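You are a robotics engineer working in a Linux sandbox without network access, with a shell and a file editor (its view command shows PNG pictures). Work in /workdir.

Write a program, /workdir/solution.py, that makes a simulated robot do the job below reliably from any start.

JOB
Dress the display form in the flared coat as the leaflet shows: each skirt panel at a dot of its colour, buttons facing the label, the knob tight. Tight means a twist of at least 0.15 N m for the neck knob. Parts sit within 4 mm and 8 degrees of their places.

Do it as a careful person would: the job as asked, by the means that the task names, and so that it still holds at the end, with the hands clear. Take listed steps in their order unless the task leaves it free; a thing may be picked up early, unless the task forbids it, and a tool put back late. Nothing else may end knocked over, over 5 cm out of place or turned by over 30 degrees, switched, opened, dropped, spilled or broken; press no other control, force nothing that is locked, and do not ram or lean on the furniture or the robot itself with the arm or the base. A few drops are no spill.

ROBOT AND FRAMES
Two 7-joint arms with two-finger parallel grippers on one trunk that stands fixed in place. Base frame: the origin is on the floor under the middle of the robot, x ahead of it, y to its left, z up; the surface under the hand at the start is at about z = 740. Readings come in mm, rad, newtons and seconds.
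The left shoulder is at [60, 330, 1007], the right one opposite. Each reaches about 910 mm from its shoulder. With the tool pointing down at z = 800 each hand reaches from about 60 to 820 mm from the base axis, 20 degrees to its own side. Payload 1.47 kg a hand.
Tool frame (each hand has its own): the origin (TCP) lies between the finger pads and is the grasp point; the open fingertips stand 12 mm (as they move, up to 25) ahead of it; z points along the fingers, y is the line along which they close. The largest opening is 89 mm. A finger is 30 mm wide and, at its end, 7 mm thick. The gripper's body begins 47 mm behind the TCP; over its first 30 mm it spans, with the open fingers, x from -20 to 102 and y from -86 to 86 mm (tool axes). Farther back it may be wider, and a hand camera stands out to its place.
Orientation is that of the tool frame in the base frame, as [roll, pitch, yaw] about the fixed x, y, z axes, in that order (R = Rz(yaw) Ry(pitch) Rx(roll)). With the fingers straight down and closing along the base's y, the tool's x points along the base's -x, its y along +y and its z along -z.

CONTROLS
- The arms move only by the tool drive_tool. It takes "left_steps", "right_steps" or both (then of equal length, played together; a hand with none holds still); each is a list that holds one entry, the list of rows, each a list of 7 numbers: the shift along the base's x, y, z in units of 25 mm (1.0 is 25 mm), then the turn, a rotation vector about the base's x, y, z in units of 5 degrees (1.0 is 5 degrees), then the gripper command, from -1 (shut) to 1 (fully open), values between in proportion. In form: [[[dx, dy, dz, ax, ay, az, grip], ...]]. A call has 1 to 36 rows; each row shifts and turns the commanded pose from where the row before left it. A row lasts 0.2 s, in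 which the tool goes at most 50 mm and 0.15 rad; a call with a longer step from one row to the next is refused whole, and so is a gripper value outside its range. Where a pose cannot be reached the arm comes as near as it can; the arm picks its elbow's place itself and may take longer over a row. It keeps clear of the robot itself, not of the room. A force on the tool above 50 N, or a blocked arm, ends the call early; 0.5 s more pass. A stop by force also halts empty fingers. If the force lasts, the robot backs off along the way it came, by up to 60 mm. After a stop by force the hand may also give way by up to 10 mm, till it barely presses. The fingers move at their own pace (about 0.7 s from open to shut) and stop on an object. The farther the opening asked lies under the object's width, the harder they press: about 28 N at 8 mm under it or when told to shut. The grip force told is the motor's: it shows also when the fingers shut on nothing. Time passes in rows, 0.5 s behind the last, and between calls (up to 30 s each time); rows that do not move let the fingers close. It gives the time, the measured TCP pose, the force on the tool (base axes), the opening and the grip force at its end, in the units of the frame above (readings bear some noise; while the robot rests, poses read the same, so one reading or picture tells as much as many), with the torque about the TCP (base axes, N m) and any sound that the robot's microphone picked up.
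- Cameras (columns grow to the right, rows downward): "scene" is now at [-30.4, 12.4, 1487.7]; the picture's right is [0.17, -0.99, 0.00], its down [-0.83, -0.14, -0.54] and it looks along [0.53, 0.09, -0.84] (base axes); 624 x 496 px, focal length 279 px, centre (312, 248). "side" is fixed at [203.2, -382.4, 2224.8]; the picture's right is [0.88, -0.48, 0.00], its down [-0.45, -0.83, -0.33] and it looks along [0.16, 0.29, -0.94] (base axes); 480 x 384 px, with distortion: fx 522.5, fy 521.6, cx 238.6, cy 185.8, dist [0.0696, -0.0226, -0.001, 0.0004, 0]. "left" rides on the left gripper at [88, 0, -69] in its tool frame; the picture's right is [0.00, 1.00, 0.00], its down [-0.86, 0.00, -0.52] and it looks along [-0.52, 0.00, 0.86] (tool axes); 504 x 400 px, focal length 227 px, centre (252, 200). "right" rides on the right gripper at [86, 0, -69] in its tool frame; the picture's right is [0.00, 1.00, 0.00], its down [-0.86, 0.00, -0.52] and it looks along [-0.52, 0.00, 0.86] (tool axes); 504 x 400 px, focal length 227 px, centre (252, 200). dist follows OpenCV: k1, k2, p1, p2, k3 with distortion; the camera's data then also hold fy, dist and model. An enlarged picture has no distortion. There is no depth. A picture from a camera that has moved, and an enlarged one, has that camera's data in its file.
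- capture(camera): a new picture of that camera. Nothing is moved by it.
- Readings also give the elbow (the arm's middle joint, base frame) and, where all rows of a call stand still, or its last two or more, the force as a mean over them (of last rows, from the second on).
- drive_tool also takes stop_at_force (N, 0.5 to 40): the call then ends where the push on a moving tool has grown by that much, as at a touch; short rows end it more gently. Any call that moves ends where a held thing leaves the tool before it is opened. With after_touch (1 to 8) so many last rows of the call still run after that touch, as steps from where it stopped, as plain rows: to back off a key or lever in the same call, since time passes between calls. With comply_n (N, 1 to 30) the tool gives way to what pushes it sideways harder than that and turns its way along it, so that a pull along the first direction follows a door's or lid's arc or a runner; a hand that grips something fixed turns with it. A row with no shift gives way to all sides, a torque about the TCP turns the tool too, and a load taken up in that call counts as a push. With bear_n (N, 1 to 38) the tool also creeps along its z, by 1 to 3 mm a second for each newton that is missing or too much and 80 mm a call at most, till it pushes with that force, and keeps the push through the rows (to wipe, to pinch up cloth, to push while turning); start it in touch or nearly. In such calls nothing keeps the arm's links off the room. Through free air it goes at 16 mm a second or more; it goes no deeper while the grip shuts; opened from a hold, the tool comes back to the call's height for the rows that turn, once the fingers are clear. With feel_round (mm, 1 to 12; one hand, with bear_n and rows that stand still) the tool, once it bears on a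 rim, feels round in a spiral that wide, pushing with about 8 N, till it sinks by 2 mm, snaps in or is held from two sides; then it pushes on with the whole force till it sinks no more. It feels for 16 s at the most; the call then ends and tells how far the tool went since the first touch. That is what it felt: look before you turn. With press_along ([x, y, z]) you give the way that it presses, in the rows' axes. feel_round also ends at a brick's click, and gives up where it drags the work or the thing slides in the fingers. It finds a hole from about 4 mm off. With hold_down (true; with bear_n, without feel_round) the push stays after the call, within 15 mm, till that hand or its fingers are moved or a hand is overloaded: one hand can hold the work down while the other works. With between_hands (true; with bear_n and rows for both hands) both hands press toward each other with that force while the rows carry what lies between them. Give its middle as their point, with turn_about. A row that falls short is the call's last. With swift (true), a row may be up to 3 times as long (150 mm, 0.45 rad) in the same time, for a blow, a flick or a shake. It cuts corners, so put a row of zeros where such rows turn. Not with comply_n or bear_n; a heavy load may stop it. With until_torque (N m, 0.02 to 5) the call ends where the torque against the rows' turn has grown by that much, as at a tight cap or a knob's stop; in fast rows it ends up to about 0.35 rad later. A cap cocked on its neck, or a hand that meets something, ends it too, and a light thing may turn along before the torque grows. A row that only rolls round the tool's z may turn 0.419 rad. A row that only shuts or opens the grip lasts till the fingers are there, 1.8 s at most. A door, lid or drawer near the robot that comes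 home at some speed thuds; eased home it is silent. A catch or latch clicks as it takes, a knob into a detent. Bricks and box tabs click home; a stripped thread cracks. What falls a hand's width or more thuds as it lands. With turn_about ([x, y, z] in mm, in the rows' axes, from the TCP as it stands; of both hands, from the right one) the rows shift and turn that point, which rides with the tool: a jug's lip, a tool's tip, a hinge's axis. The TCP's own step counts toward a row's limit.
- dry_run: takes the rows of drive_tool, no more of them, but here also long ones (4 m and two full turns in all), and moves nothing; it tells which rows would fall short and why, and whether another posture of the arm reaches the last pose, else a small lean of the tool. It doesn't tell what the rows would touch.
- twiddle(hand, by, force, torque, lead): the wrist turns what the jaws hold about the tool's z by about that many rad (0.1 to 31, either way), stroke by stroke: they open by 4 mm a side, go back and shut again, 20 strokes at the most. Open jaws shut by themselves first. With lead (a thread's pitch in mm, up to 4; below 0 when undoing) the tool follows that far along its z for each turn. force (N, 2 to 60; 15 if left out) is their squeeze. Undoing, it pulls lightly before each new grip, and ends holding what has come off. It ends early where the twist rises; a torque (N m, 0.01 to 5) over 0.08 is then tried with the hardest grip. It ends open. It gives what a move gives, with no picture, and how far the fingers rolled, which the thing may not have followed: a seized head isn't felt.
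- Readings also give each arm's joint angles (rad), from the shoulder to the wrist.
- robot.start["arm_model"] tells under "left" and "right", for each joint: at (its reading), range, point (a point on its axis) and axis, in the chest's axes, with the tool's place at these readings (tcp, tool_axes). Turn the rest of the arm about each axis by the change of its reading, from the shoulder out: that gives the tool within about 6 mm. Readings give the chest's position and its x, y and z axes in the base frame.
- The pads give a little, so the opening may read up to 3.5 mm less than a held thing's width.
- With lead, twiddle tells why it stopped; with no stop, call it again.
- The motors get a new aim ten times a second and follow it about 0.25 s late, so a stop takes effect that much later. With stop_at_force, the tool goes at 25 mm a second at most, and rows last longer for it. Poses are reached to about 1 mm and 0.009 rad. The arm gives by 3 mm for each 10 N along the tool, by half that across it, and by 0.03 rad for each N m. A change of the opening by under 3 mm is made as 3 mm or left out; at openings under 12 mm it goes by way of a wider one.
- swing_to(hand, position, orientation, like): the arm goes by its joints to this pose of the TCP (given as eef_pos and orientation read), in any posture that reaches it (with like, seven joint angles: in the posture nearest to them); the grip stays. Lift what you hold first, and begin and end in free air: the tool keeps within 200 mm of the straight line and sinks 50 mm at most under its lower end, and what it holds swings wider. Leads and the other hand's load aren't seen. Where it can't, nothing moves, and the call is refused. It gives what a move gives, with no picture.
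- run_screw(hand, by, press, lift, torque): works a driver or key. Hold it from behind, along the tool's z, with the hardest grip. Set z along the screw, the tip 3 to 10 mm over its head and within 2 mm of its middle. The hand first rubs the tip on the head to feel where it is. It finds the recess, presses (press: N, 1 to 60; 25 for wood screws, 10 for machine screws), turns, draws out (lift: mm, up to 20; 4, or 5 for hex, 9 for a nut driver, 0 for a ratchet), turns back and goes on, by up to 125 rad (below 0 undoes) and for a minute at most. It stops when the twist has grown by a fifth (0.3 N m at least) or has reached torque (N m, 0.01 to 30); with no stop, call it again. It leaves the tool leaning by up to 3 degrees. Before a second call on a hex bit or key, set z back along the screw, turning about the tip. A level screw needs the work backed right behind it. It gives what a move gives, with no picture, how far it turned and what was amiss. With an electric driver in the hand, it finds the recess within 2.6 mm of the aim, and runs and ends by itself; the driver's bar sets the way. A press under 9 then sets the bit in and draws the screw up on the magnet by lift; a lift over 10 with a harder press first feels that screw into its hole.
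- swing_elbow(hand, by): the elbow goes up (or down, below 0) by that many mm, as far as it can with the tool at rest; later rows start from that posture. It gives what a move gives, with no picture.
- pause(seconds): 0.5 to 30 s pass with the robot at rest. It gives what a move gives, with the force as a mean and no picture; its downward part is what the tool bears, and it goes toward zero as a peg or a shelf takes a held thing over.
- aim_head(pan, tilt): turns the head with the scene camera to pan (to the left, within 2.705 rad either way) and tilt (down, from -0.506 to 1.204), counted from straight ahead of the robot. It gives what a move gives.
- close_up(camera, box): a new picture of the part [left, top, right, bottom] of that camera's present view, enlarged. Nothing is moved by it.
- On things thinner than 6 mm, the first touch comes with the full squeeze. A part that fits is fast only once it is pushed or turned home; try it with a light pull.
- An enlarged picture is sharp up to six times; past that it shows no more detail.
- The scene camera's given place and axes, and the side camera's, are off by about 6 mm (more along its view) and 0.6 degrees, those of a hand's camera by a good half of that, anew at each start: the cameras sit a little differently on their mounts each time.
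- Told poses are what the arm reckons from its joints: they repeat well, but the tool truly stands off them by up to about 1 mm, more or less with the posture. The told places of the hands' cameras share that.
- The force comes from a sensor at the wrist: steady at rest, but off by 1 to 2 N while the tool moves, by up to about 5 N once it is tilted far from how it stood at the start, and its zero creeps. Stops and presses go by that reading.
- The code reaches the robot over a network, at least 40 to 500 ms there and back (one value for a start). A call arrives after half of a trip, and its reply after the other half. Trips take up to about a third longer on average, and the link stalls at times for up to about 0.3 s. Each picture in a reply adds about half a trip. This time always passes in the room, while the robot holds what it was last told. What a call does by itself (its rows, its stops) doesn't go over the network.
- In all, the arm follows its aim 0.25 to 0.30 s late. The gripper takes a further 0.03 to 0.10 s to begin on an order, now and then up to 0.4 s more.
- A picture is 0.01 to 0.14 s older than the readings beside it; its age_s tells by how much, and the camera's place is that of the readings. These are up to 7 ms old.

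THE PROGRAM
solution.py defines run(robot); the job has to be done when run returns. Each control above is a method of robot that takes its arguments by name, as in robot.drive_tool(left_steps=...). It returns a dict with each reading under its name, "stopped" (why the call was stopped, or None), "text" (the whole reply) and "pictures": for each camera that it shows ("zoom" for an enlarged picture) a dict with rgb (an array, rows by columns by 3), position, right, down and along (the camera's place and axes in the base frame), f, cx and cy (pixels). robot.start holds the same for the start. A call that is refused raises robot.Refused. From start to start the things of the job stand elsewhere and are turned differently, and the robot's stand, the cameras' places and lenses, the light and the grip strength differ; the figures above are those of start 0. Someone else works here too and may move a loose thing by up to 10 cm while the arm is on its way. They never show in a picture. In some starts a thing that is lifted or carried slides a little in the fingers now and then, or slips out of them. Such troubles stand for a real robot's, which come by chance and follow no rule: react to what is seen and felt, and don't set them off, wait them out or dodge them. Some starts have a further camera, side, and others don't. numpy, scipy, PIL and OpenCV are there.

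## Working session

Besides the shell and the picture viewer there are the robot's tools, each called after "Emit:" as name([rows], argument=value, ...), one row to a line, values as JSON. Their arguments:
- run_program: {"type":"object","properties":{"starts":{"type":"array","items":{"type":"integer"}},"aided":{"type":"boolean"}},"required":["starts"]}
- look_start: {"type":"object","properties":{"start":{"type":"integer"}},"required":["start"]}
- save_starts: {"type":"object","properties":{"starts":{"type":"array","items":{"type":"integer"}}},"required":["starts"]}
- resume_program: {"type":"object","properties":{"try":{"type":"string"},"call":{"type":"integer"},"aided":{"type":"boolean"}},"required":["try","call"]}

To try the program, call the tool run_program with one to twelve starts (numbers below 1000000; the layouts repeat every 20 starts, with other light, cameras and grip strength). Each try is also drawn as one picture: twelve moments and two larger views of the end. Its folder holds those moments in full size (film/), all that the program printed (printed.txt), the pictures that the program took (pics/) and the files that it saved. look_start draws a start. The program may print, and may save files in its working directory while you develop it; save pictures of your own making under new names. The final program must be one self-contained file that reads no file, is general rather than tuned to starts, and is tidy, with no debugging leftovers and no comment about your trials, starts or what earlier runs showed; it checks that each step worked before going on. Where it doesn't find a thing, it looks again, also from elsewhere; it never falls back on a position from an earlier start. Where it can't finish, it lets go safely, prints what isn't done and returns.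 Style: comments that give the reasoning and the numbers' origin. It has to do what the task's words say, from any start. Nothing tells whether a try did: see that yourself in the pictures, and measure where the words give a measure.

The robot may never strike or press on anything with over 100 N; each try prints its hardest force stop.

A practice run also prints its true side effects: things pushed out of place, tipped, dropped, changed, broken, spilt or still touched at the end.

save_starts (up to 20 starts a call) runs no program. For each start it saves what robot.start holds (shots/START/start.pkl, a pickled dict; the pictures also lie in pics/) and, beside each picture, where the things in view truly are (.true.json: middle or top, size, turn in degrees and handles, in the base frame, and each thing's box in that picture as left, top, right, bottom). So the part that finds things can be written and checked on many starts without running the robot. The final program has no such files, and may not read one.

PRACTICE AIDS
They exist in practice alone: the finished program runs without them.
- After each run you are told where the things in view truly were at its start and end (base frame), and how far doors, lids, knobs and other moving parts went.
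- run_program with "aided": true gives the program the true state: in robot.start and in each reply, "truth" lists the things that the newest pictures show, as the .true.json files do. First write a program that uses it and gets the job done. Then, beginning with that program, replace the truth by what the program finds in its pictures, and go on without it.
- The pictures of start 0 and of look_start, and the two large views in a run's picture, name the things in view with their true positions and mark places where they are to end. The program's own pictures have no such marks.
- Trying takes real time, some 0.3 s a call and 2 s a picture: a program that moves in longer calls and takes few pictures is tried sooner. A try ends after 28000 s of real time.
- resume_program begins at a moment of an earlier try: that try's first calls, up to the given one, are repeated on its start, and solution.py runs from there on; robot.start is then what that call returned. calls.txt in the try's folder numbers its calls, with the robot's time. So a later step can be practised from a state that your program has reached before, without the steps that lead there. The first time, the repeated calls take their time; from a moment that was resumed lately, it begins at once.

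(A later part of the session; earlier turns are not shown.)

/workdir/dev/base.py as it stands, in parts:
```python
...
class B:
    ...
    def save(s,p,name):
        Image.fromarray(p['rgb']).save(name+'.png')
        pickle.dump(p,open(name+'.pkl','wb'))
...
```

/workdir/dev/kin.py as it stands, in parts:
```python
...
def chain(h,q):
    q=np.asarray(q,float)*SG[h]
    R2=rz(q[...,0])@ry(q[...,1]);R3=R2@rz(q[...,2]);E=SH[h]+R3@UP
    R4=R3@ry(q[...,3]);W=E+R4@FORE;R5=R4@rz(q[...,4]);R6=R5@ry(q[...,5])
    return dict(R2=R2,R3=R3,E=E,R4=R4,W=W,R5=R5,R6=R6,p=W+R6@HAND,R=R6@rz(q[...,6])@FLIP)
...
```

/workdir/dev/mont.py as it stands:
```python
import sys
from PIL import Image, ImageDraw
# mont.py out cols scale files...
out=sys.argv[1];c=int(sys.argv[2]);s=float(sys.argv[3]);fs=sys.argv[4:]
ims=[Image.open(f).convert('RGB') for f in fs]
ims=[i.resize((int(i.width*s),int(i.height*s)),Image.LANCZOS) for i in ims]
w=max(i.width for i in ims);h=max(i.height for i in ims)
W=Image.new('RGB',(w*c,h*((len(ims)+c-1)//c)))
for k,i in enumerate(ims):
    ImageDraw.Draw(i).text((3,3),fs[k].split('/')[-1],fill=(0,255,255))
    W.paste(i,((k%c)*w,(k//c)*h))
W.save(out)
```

View /tmp/a.png

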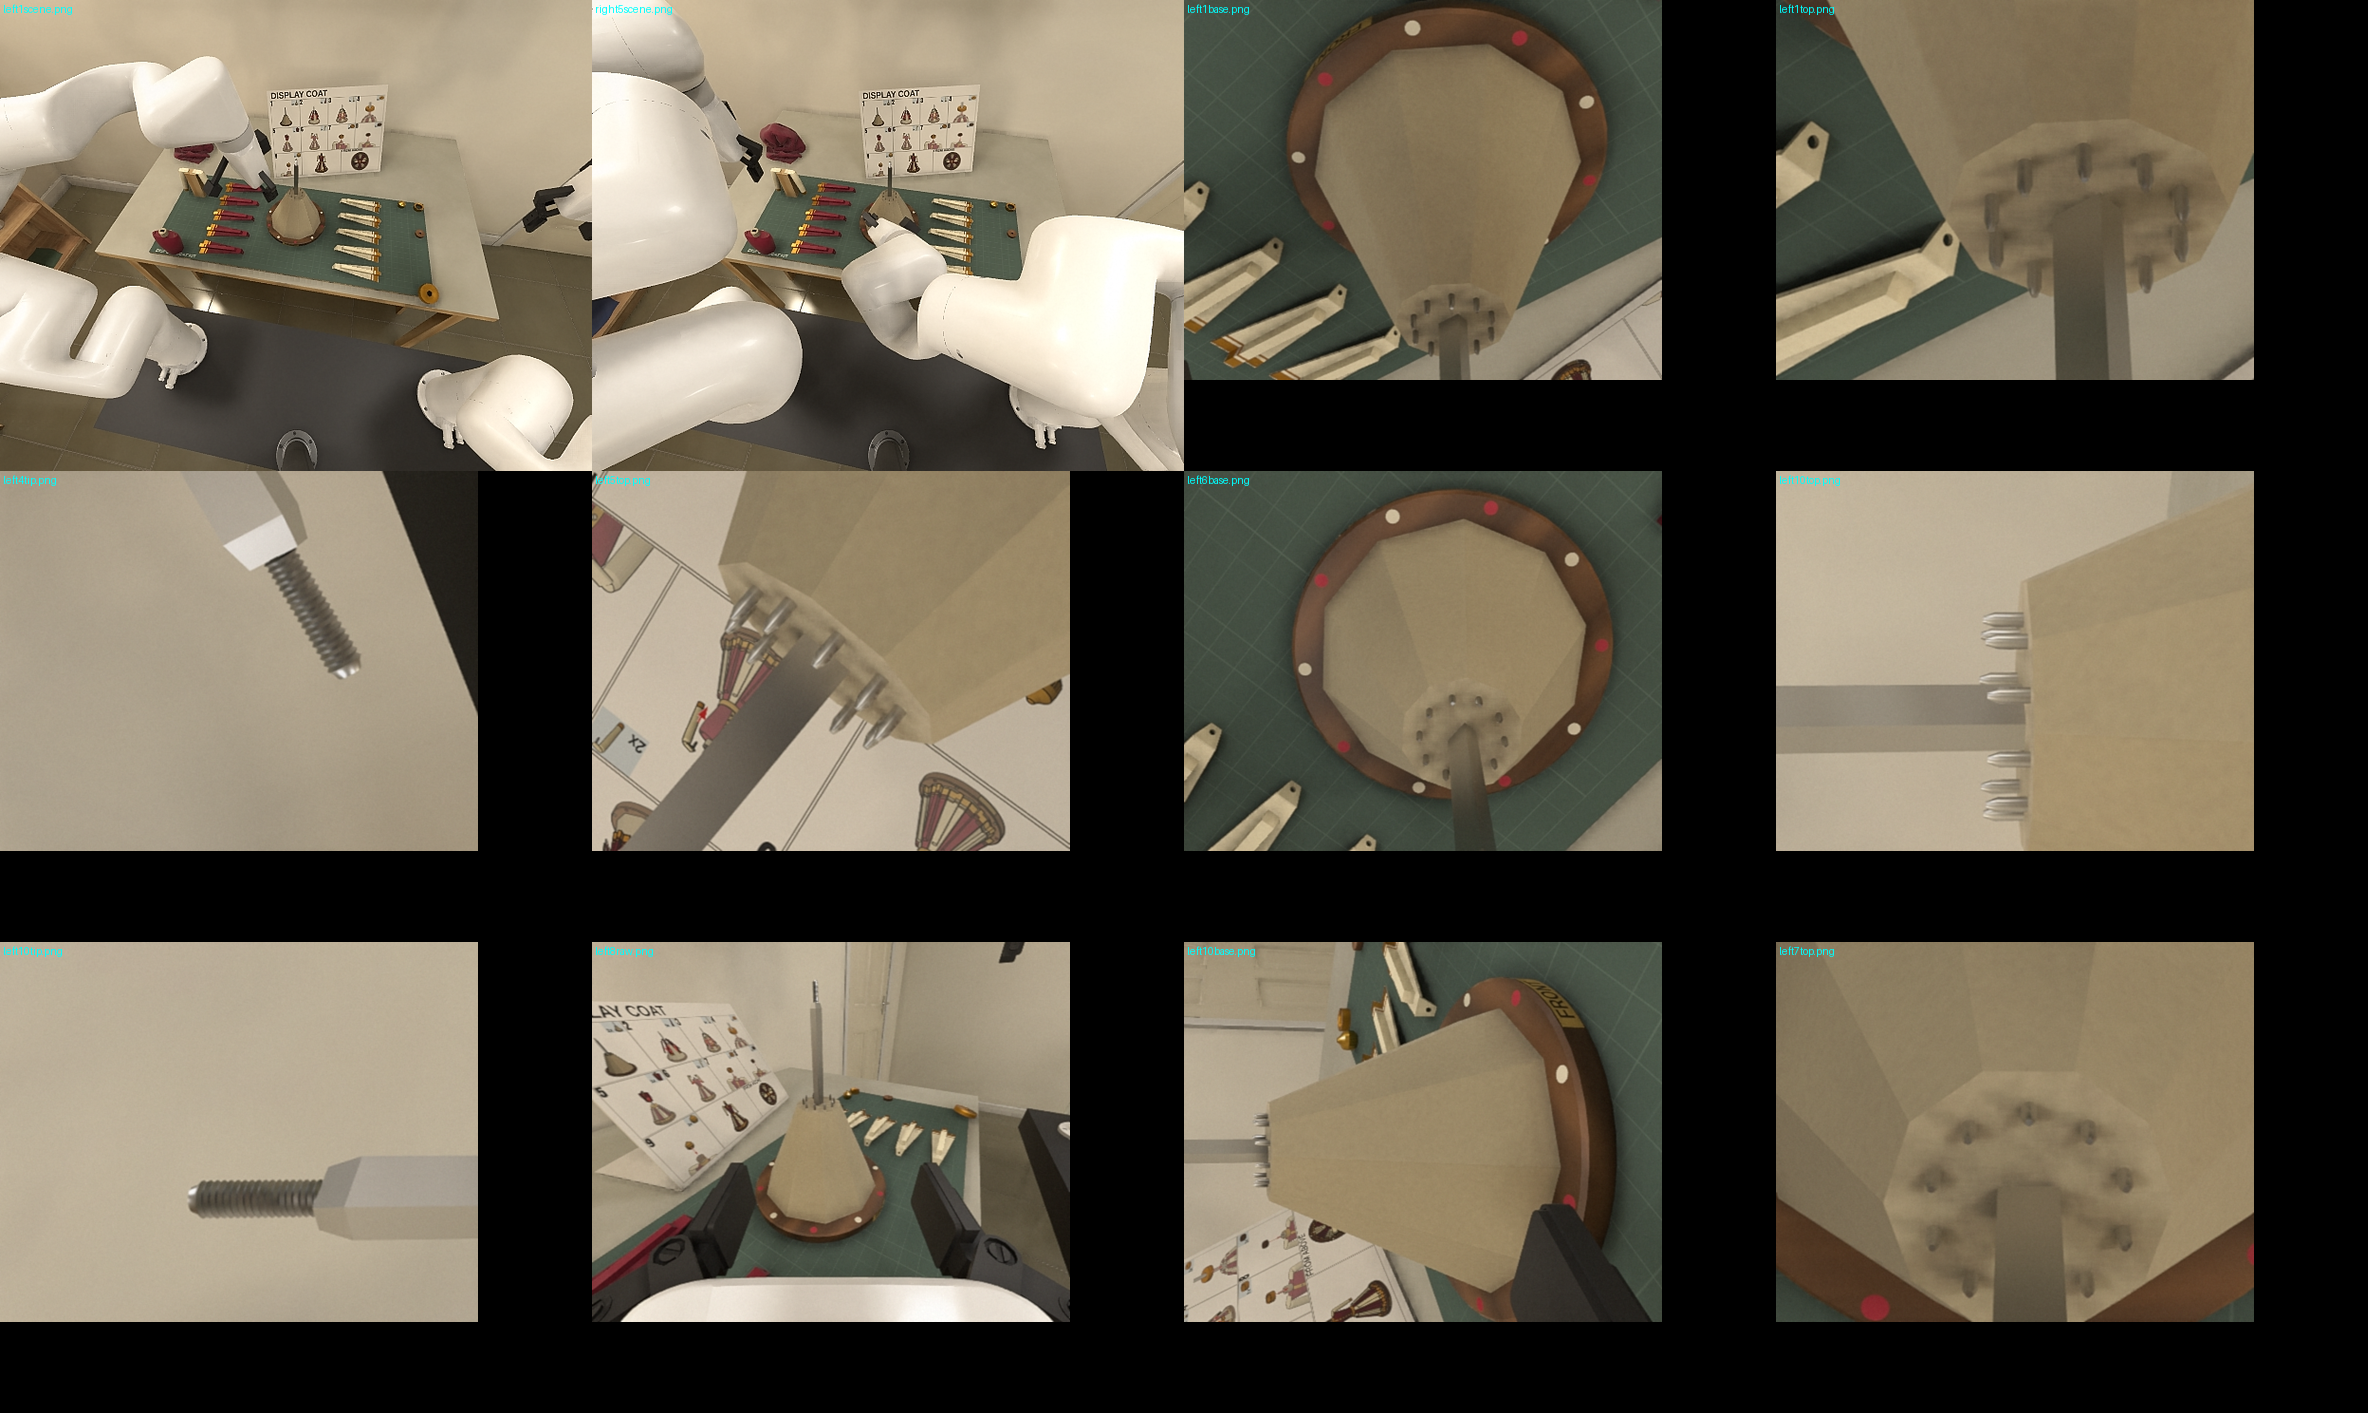

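```bash
cd /workdir; cat > dev/ba0.py <<'E'
import pickle,glob,numpy as np,cv2
from scipy.spatial.transform import Rotation as Rot
from scipy.optimize import least_squares
np.set_printoptions(precision=3,suppress=True,linewidth=150)
def cam(p): return np.array(p['position']),np.column_stack([p['right'],p['down'],p['along']])
def pr(p,c,R,X):
    d=(X-c)@R;return d[:,:2]/d[:,2:]*p['f']+[p['cx'],p['cy']]
V=[]
def dots(r,a0,z,x,y):
    a=np.radians(180+a0+36*np.arange(10));return np.column_stack([x+r*np.cos(a),y+r*np.sin(a),np.full(10,z)])
for f in sorted(glob.glob('runs/004_start0/*base.pkl')):
    p=pickle.load(open(f,'rb'));im=p['rgb'].astype(np.float32)
    h='left' if 'left' in f else 'right'
    red=(im[...,0]>1.9*im[...,1])&(im[...,2]>.95*im[...,1])&(im[...,0]>90)
    g=im[...,1];wh=(g-cv2.morphologyEx(g,cv2.MORPH_OPEN,np.ones((25,25))))>55
    B=[]
    for m in(red,wh):
        n,l,st,ce=cv2.connectedComponentsWithStats(m.astype(np.uint8))
        B.append(np.array([ce[i] for i in range(1,n) if 40<st[i,4]<400 and st[i,4]>.6*st[i,2]*st[i,3]]).reshape(-1,2)+.5)
    c,R=cam(p);U=pr(p,c,R,dots(92,9,763,485,110));ob=[]
    for k in range(10):
        b=B[k%2]
        if len(b):
            d=np.linalg.norm(b-U[k],axis=1)
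            if d.min()<35:ob.append((k,b[d.argmin()]))
    V.append((h,p,np.array([o[0] for o in ob]),np.array([o[1] for o in ob]),f))
    Rt=Rot.from_euler('xyz',p['st'][h+'_orientation']).as_matrix()
    if len(V) in(1,2,12):print(f,len(ob),p['f'],p['cx'],p['cy'],(c-p['st'][h+'_eef_pos'])@Rt,(Rt.T@R).ravel())
def res(x,pv=False):
    X=dots(*x[:5]);out=[]
    for i,(h,p,k,u,f) in enumerate(V):
        e=x[5:11] if h=='left' else x[11:17];c,R=cam(p)
        c=c+R@e[:3];R=R@Rot.from_rotvec(e[3:]/1000).as_matrix()
        if pv:
            e=x[17+6*i:23+6*i];c=c+e[:3];R=Rot.from_rotvec(e[3:]/1000).as_matrix()@R;out.append(e/[.5,.5,.5,1.5,1.5,1.5]*.15)
        if len(k):out.append((pr(p,c,R,X[k])-u).ravel())
    return np.concatenate(out)
s=least_squares(res,np.r_[92,9,763,485,110,np.zeros(12)],loss='soft_l1');print(s.x,np.median(np.abs(s.fun)),s.fun.std())
s=least_squares(res,np.r_[s.x,np.zeros(6*len(V))],loss='soft_l1',f_scale=.3,args=(True,));print(s.x[:17],np.median(np.abs(s.fun)));print(s.x[17:].reshape(-1,6))
pickle.dump((s.x,[v[4] for v in V]),open('dev/ba0.pkl','wb'))
E
python3 dev/ba0.py
```

```text
runs/004_start0/left0base.pkl 4 644.9 256.3 269.5 [ 88.205   1.997 -68.853] [-0.002 -0.855 -0.518  1.    -0.    -0.004  0.003 -0.518  0.855]
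runs/004_start0/left10base.pkl 2 541.2 143.7 200.0 [ 88.133   0.434 -70.232] [-0.001 -0.856 -0.517  1.    -0.001 -0.001  0.    -0.517  0.856]
runs/004_start0/right10base.pkl 0 543.0 363.1 198.8 [ 86.22    0.212 -68.902] [-0.    -0.855 -0.519  1.    -0.001  0.001 -0.001 -0.519  0.855]
[ 88.289  10.813 769.606 504.146 110.058   4.958  14.165   9.627  27.637 -15.739 -34.883   1.634 -36.519  13.107 -89.351  -2.631  65.981] 1.0860415485950483 5.86711300006168
[ 89.567  15.318 768.663 503.53  104.55  -27.808   7.202   6.319   3.189  72.822 -85.41    2.32   -0.153   1.83    6.279  -7.276   3.61 ] 0.06625128892232421
[[ -3.465  -2.088   0.328  -6.368   0.21    1.437]
 [ 15.103  14.244  -0.418   2.998  -1.326 -16.055]
 [  0.38   -3.522   0.11   -3.253  -1.564  -3.103]
 [ -0.      0.     -0.      0.      0.     -0.   ]
 [  0.      0.      0.      0.      0.      0.   ]
 [  4.671  -0.256   0.797  -0.309  -4.412   3.193]
 [ -1.176  -0.793  -5.184  22.116   0.573   0.088]
 [ -0.     -0.     -0.     -0.      0.     -0.   ]
 [ -1.863  -0.001  -0.464 -31.284   0.86   14.655]
 [ -0.      0.     -0.      0.     -0.     -0.   ]
 [  0.     -0.     -0.     -0.      0.      0.   ]
 [  0.     -0.     -0.     -0.     -0.     -0.   ]
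 [ -0.     -0.      0.      0.     -0.     -0.   ]
 [  0.      0.      0.     -0.      0.      0.   ]
 [ -0.      0.     -0.      0.      0.      0.   ]
 [ -0.258   0.228   0.547   1.311  -0.141  -1.578]
 [ -0.082   0.459   0.063   0.782  -0.018   1.188]
 [  0.578   0.705  -0.498   2.026  -1.829   1.234]
 [ -0.047  -0.122   0.336   0.461  -0.259  -0.061]
 [  0.152   0.838   0.349   0.018  -1.045   0.989]]
```

```bash
cd /workdir; python3 - <<'E'
import pickle,glob,numpy as np
from scipy.spatial.transform import Rotation as Rot
np.set_printoptions(precision=2,suppress=True,linewidth=150)
for h in('left','right'):
  for i in range(11):
    o=[]
    for k in('raw','base','top'):
        try:p=pickle.load(open(f'runs/004_start0/{h}{i}{k}.pkl','rb'))
        except: continue
        Rt=Rot.from_euler('xyz',p['st'][h+'_orientation']).as_matrix()
        o.append((p['position']-p['st'][h+'_eef_pos'])@Rt)
    print(h,i,*o)
p=pickle.load(open('runs/004_start0/left6base.pkl','rb'))
def ray(p,u,v,z):
    d=p['along']+p['right']*(u-p['cx'])/p['f']+p['down']*(v-p['cy'])/p['f'];return p['position']+d*(z-p['position'][2])/d[2]
for u,v in[(1490,508),(1392,516),(1321,580),(1304,668),(1343,746),(1418,787),(1504,781),(1574,728),(1602,645),(1571,559)]:
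    print(ray(p,(u-1184)/.95,(v-471)/.95,765))
E
```

```text
left 0 [ 88.12   1.8  -68.74] [ 88.2    2.   -68.85] [ 88.12   2.   -68.74]
left 1 [ 89.12   0.77 -69.08] [ 89.01   0.7  -69.25] [ 88.93   0.62 -69.34]
left 2 [ 89.53  -0.11 -69.53] [ 89.53  -0.11 -69.53] [ 89.41  -0.13 -69.59]
left 3 [ 89.44   0.55 -68.57] [ 89.59   0.69 -68.49] [ 89.54   0.75 -68.61]
left 4 [ 89.1    1.02 -69.42] [ 89.02   0.95 -69.42] [ 88.98   1.01 -69.35]
left 5 [ 87.48   1.5  -69.49] [ 87.41   1.71 -69.49] [ 87.41   1.71 -69.49]
left 6 [ 89.69   0.6  -68.42] [ 89.71   0.6  -68.52] [ 89.7    0.46 -68.52]
left 7 [ 88.19   1.55 -68.67] [ 88.31   1.45 -68.75] [ 88.21   1.45 -68.77]
left 8 [ 87.94  -0.73 -70.51] [ 88.04  -0.36 -70.26] [ 88.04  -0.36 -70.26]
left 9
left 10 [ 88.12   0.45 -70.33] [ 88.13   0.43 -70.23] [ 88.23   0.45 -70.25]
right 0 [ 86.22  -0.7  -69.15] [ 86.24  -0.6  -69.05] [ 86.24  -0.6  -69.05]
right 1 [ 86.42  -0.54 -69.23] [ 86.42  -0.54 -69.23] [ 86.42  -0.54 -69.23]
right 2 [ 86.23  -0.27 -69.16] [ 86.28  -0.17 -69.07] [ 86.28  -0.17 -69.07]
right 3 [ 86.64  -0.67 -68.79] [ 86.63  -0.7  -68.7 ] [ 86.62  -0.72 -68.6 ]
right 4 [ 86.24  -0.36 -68.63] [ 86.21  -0.23 -68.68] [ 86.33  -0.25 -68.61]
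right 5 [ 85.92   0.03 -69.06] [ 85.92   0.03 -69.06] [ 85.97   0.11 -69.03]
right 6 [ 87.03  -1.44 -67.94] [ 87.27  -0.92 -68.3 ] [ 87.27  -0.92 -68.3 ]
right 7
right 8 [ 86.63   0.73 -69.17] [ 86.64   0.51 -69.19] [ 86.64   0.51 -69.19]
right 9 [ 86.64   0.81 -68.8 ] [ 86.5    1.04 -68.66] [ 86.57   1.19 -68.62]
right 10 [ 86.32   0.2  -68.92] [ 86.22   0.21 -68.9 ] [ 86.2   0.2 -69. ]
[464.49 199.35 765.  ]
[424.31 160.   765.  ]
[415.27 104.47 765.  ]
[440.07  54.23 765.  ]
[490.55  28.14 765.  ]
[546.15  36.46 765.  ]
[586.47  75.83 765.  ]
[595.6  132.12 765.  ]
[570.75 182.51 765.  ]
[520.1  208.08 765.  ]
```

```bash
cd /workdir; sed -i 's/dots(92,9,763,485,110)/dots(90,9,765,502,112)/; s/np.r_\[92,9,763,485,110,/np.r_[90,9,765,502,112,/' dev/ba0.py
python3 - <<'E'
s=open('/workdir/dev/ba0.py').read()
s=s.replace("c,R=cam(p)\n        c=c+R","c,R=cam(p)\n        if MODE:\n            Rt=Rot.from_euler('xyz',p['st'][h+'_orientation']).as_matrix();c=p['st'][h+'_eef_pos']+Rt@[87,0,-69]\n        c=c+R")
s=s.replace("V=[]\n","V=[]\nimport sys;MODE=int(sys.argv[1])\n").replace("    if len(V) in(1,2,12):print(","    if 0:print(")
s=s.replace("print(s.x[17:].reshape(-1,6))","print(np.c_[s.x[17:].reshape(-1,6),[len(v[2]) for v in V]])")
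open('/workdir/dev/ba0.py','w').write(s)
E
python3 dev/ba0.py 1; python3 dev/ba0.py 0
```

```text
[ 93.112   8.569 763.998 510.024 110.092   0.164   5.149  -5.897  -1.285  -4.285   1.268  -0.102  -6.33   -6.841 -10.46   -2.029  13.698] 0.6387320489629644 6.207785832196977
[ 89.84    8.999 766.095 511.334 108.461  -2.128   4.766   8.082  -3.782   2.774  -4.151  -1.79   -0.728   3.771   4.75   -0.152   8.71 ] 0.09974697048610455
[[  -0.277   -1.1      0.013   -0.896    0.781    0.296    7.   ]
 [  -1.109    1.521    0.045    2.703   -0.25     1.818    4.   ]
 [   0.099   -0.332    0.158   -0.056    0.418    0.509    7.   ]
 [   0.837    0.363   -0.102    0.178   -2.29     1.67     7.   ]
 [   1.019   -0.543   -0.893   -0.991   -0.751    0.848    8.   ]
 [  -0.57    -0.039   -0.032    2.493    1.122    1.24     7.   ]
 [  -1.457   -1.74    -1.32     2.407    1.343    1.321    6.   ]
 [   0.798   -0.913   -0.803   -1.328    0.368    0.693   10.   ]
 [   0.654   -1.133   -0.602   -3.283   -0.082    0.741    9.   ]
 [  -1.043   -0.127    0.082    0.418   -3.86     6.149    7.   ]
 [   0.129   -0.342    1.009   -6.628   -0.205   11.249    7.   ]
 [  -0.83     7.464    6.813    5.664   28.927  -54.07     3.   ]
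 [   0.316   -1.902    0.952   -4.969   -3.247   11.053    7.   ]
 [   0.271   -2.438    0.385   -1.908   -7.833    9.385    7.   ]
 [   0.799   -1.352    0.506   -2.443   -7.051   12.233    8.   ]
 [  -5.233   29.595   -0.209   -2.331    1.25  -104.042    5.   ]
 [   2.234    1.19     0.949   48.542   -5.385  -22.339    3.   ]
 [  -0.163   13.546   -0.604    1.158   -0.383 -103.198    9.   ]
 [ -11.284   15.036   -0.871   -0.031   -0.315 -101.358    6.   ]
 [   4.432   22.755   -0.066    6.948   -1.818  -95.461    4.   ]]
[ 94.83    8.448 761.928 510.118 111.279  -0.049   5.465 -11.196  -3.185  -4.322   2.814  -1.961 -10.884 -11.477 -21.361   4.458  22.686] 0.7564758452112841 6.115243861291488
[ 89.499   8.999 766.379 511.088 109.476  -2.351   5.766   9.924  -3.878   2.763  -4.158  -0.848  -1.034   4.744   4.685  -0.599   8.761] 0.10058004780059804
[[  -0.487   -1.771    0.167   -1.081    0.928    0.222    7.   ]
 [  -1.241    1.434    0.028    2.709   -0.198    1.707    4.   ]
 [   0.186   -0.219    0.122    0.121    0.374    0.572    7.   ]
 [   1.191    0.145   -0.196    0.108   -2.449    1.718    7.   ]
 [   1.347   -0.719   -0.568   -1.393   -0.937    0.848    8.   ]
 [  -0.649   -0.063   -0.234    2.613    1.342    1.254    7.   ]
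 [  -1.705   -2.427   -1.119    2.359    1.355    1.239    6.   ]
 [   1.241   -1.247   -0.835   -1.539    0.062    0.688   10.   ]
 [   0.647   -1.276   -0.539   -3.416   -0.077    0.714    9.   ]
 [  -1.156   -0.314    0.236    0.139   -3.939    6.075    7.   ]
 [  -0.281    0.033    0.965   -5.564    0.407   11.859    7.   ]
 [  -0.842    7.63     5.935    6.145   30.437  -51.448    3.   ]
 [   0.302   -1.329    0.664   -4.787   -2.872   11.452    7.   ]
 [   0.667   -1.845    0.183   -2.082   -7.914    9.583    7.   ]
 [   0.843   -0.671    0.486   -1.681   -6.892   12.499    8.   ]
 [  -5.549   29.651   -0.021   -2.21     1.012 -103.812    5.   ]
 [   1.428    1.228    0.764   50.346   -3.479  -20.672    3.   ]
 [  -0.063   15.134   -0.353    1.384   -0.673 -103.065    9.   ]
 [ -12.575   16.767   -0.872   -0.092   -0.463 -101.648    6.   ]
 [   3.314   25.228   -0.219    6.845   -1.375  -95.493    4.   ]]
```

```bash
cd /workdir; sed -i 's/dots(90,9,765,502,112)/dots(90,9,765,510,110)/; s/np.r_\[90,9,765,502,112,/np.r_[90,9,765,510,110,/; s/d.min()<35/d.min()<20/' dev/ba0.py
python3 dev/ba0.py 1 | head -2; python3 dev/ba0.py 0
```

```text
[ 92.191   8.252 765.323 510.19  110.045  -0.004   4.577  -2.411  -3.136  -3.968   6.197   1.588  -0.182  -5.782   4.178  -6.513  10.468] 0.3744868252480238 3.8005086853916974
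[ 91.356   8.874 764.51  511.018 108.886  -1.89    4.539   2.564  -3.4     1.651  -2.584  -1.582  -1.586  -1.452   3.526  -5.132  32.413] 0.09100129747522023
[ 93.512   8.242 763.8   510.093 111.342  -0.436   4.983  -6.468  -4.662  -3.353   6.228   1.065  -4.47   -8.977  -6.116  -2.248  13.843] 0.527942790137871 3.832128227610417
[ 91.082   8.859 764.618 510.834 109.758  -2.157   5.547   4.327  -3.526   1.531  -2.413  -0.597  -2.035  -0.378   3.333  -8.343  35.79 ] 0.09885724551149502
[[ -0.503  -1.285  -0.003  -1.071   0.993   0.01    7.   ]
 [ -1.197   1.665   0.012   3.094   0.178   1.164   4.   ]
 [  0.162  -0.131   0.005   0.018   0.519   0.349   7.   ]
 [  0.93   -0.06   -0.397  -0.127  -1.978   1.544   5.   ]
 [  1.101  -0.62   -0.45   -1.036  -1.059   0.621   7.   ]
 [ -0.497  -0.005  -0.44    1.51    1.293   0.577   7.   ]
 [ -1.485  -1.591  -1.187   1.449   1.714   0.789   6.   ]
 [  0.912  -0.967  -0.425  -1.457  -0.196   0.301  10.   ]
 [  0.36   -0.975  -0.128  -2.646  -0.022   0.364   9.   ]
 [ -0.887  -0.173  -0.353   0.101  -1.923   3.688   7.   ]
 [ -0.447   0.229   1.402 -16.054   0.949  35.393   7.   ]
 [ -0.37    5.805   3.777   2.47    3.04  -42.157   3.   ]
 [  0.165  -0.763   1.255 -15.1   -10.321  33.972   7.   ]
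 [  0.099  -1.314   0.577  -4.702 -22.494  30.9     7.   ]
 [  0.705  -0.206   1.227   0.014 -14.14   37.249   8.   ]
 [ -0.25   19.79   -1.041  -0.984   3.855 -61.63    4.   ]
 [  7.029  -0.088  -0.285  29.067  -1.801  -9.254   2.   ]
 [  0.164   8.93   -0.32   15.028  -0.411 -73.914   4.   ]
 [ -6.04    8.438   0.668   5.068   0.925 -74.588   3.   ]
 [  0.668   0.677  -0.325   1.755  -0.212  -2.596   2.   ]]
```

```bash
cd /workdir; python3 - <<'E'
import pickle,numpy as np,cv2
from PIL import Image
a=np.radians(189+36*np.arange(10));X=np.column_stack([510+90*np.cos(a),110+90*np.sin(a),np.full(10,765)])
for n in['right0','right4','right5','right6','right8','right9']:
    p=pickle.load(open(f'runs/004_start0/{n}base.pkl','rb'));im=p['rgb'].copy()
    d=(X-p['position'])@np.column_stack([p['right'],p['down'],p['along']]);U=d[:,:2]/d[:,2:]*p['f']+[p['cx'],p['cy']]
    for u in U:cv2.circle(im,(int(u[0]),int(u[1])),2,(0,255,255),-1)
    Image.fromarray(im).save(f'/tmp/{n}.png');print(n,p['st']['right_contact_force'],p['st']['right_joint angles'])
E
cd /tmp; python3 /workdir/dev/mont.py /tmp/a.png 3 1 right0.png right4.png right5.png right6.png right8.png right9.png
```

```text
right0 [0.3, -0.1, 0.7] [1.021, 0.178, -0.058, 1.651, -0.122, 1.227, -2.138]
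right4 [0.5, -0.9, 1.2] [1.049, 0.284, 0.302, 1.908, 2.175, -0.953, 1.025]
right5 [0.9, -0.8, 1.9] [2.314, 0.291, -0.986, 2.19, 2.082, -0.475, 2.787]
right6 [-0.2, 0.5, 0.2] [1.075, 0.892, -1.175, 0.482, 0.846, 2.185, 2.822]
right8 [0.8, -1.5, 2.0] [1.953, -0.806, -1.74, 2.756, 2.278, 0.85, 2.782]
right9 [1.0, -1.7, 1.6] [1.913, -0.108, -0.545, 2.632, -1.969, 1.155, 2.281]
```

View /tmp/a.png

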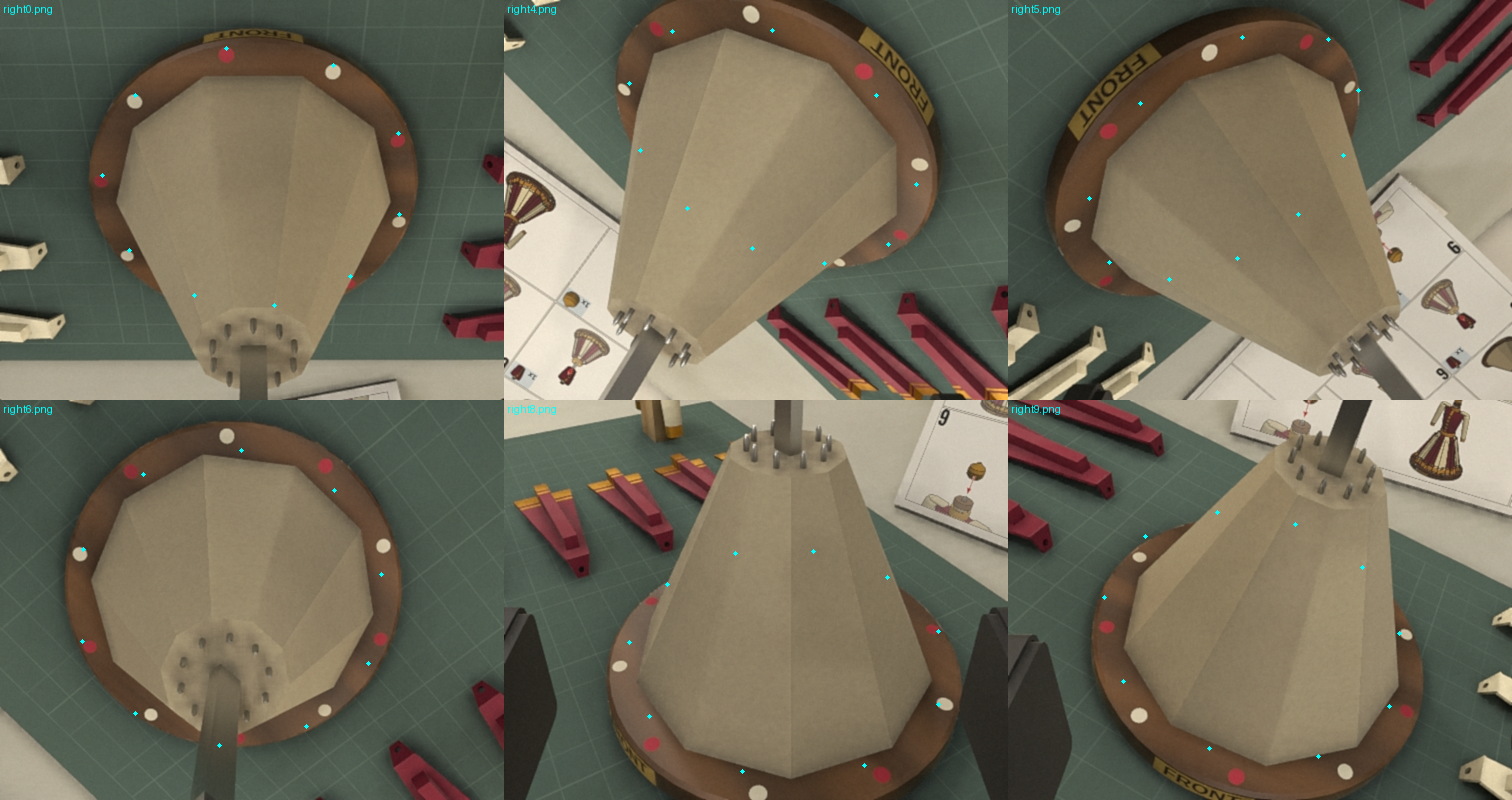

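```bash
cd /workdir; python3 - <<'E'
import pickle,numpy as np,sys
sys.path.insert(0,'dev');from kin import *
q=[np.array(pickle.load(open(f'runs/004_start0/right{n}base.pkl','rb'))['st']['right_joint angles']) for n in(3,4)]
print(q)
for t in np.linspace(0,1,11):
    c=chain('right',q[0]+(q[1]-q[0])*t);print(round(t,1),c['p'].round(),(c['p']+c['R']@[88,0,-69]).round(),(c['p']+c['R']@[0,50,10]).round(),(c['p']+c['R']@[0,-50,10]).round())
E
sed -i "s/    p=pickle.load(open(f,'rb'));im/    if 'right' in f and f.split('right')[1][:-8] not in('0','1','2','3'):continue\n    p=pickle.load(open(f,'rb'));im/" dev/ba0.py; python3 dev/ba0.py 1 ; python3 dev/ba0.py 0
```

```text
[array([ 0.983,  0.538, -0.639,  1.08 ,  0.494,  1.801,  2.648]), array([ 1.049,  0.284,  0.302,  1.908,  2.175, -0.953,  1.025])]
0.0 [ 494.   25. 1073.] [ 460.  -53. 1146.] [ 453.   54. 1075.] [ 531.   -3. 1051.]
0.1 [ 501.  110. 1075.] [ 474.   10. 1117.] [ 456.  132. 1081.] [ 543.   95. 1050.]
0.2 [ 505.  182. 1092.] [ 482.   73. 1101.] [ 457.  199. 1098.] [ 550.  176. 1069.]
0.3 [ 509.  233. 1113.] [ 485.  125. 1094.] [ 461.  249. 1118.] [ 557.  231. 1095.]
0.4 [ 516.  261. 1127.] [ 486.  160. 1087.] [ 469.  280. 1130.] [ 565.  258. 1114.]
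0.5 [ 521.  267. 1126.] [ 482.  176. 1075.] [ 476.  292. 1127.] [ 570.  259. 1116.]
0.6 [ 519.  255. 1106.] [ 469.  170. 1052.] [ 479.  286. 1105.] [ 567.  239. 1099.]
0.7 [ 503.  225. 1071.] [ 442.  145. 1023.] [ 469.  262. 1066.] [ 548.  202. 1068.]
0.8 [ 470.  180. 1029.] [398. 102. 994.] [ 441.  221. 1017.] [ 511.  151. 1030.]
0.9 [419. 122. 990.] [339.  46. 976.] [394. 161. 969.] [458.  89. 998.]
1.0 [355.  54. 965.] [270. -18. 978.] [331.  87. 935.] [392.  22. 981.]
[ 92.728   8.311 764.861 510.295 110.085  -0.153   4.685  -4.09   -2.922  -3.497   5.615   3.02    1.473  -8.413   8.355  -8.911   4.173] 0.2853734836282058 0.48329409095891435
[ 92.904   8.653 764.533 510.282 109.772  -1.352   4.793  -4.575  -2.805  -0.183   0.226   0.374   0.113  -9.207   5.752  -2.079   0.202] 0.04690114973216075
[[-0.133  0.079 -0.215 -0.031  0.338  0.074  7.   ]
 [-0.613  1.205  1.317  2.211 -0.301 -0.051  4.   ]
 [ 0.105 -0.116  0.131 -0.591  0.448 -0.048  7.   ]
 [ 0.136 -0.183 -0.164 -0.925 -0.602  0.609  5.   ]
 [ 0.187 -0.279 -0.467 -0.409 -0.128 -0.006  7.   ]
 [ 0.347  0.221  0.017 -0.3    0.385 -0.29   7.   ]
 [-0.04   0.148 -0.53   0.595  1.338  0.72   6.   ]
 [-0.024 -0.165  0.156 -0.603  0.488 -0.257 10.   ]
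 [-0.05  -0.299  0.256 -0.928  0.345 -0.027  9.   ]
 [ 0.092 -0.219 -0.133 -0.737 -0.189  0.752  7.   ]
 [-0.045  0.135  0.302 -0.024  0.226  0.149  7.   ]
 [ 0.174 -0.112  0.111  0.666  0.629  0.469  7.   ]
 [-0.246  0.359 -0.343  0.282 -0.023 -0.22   7.   ]
 [ 0.036 -0.367 -0.024 -0.588 -0.768 -0.096  8.   ]]
[ 94.044   8.44  763.464 510.068 111.481  -0.629   5.298  -8.157  -3.839  -2.612   3.881   4.122   0.66  -13.179   6.228  -6.825   1.484] 0.4340475021796877 0.7813714945496989
[ 92.962   8.639 764.444 509.87  111.03   -1.59    5.692  -4.33   -2.875  -0.261   0.401   1.916  -0.113  -9.289   5.688  -2.129   0.37 ] 0.05299995454653583
[[-0.296 -0.214 -0.146 -0.463  0.557 -0.123  7.   ]
 [-0.679  1.188  1.276  2.21  -0.221 -0.214  4.   ]
 [ 0.194  0.05   0.044 -0.347  0.471 -0.008  7.   ]
 [ 0.282 -0.424 -0.317 -1.038 -0.78   0.667  5.   ]
 [ 0.332 -0.366 -0.202 -0.769 -0.403 -0.025  7.   ]
 [ 0.34   0.234 -0.2   -0.279  0.602 -0.355  7.   ]
 [-0.159 -0.112 -0.354  0.326  1.317  0.446  6.   ]
 [ 0.208 -0.319  0.109 -0.861  0.024 -0.296 10.   ]
 [-0.115 -0.262  0.341 -0.828  0.461 -0.069  9.   ]
 [-0.08  -0.387 -0.176 -0.916  0.026  0.47   7.   ]
 [-0.858  0.377  0.482  0.202  1.063  0.19   7.   ]
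 [ 0.102  0.058 -0.018  0.744  0.821  0.499  7.   ]
 [ 0.34   0.758 -0.484  0.398 -0.575 -0.521  7.   ]
 [ 0.123 -0.085  0.104  0.074 -1.043 -0.156  8.   ]]
```

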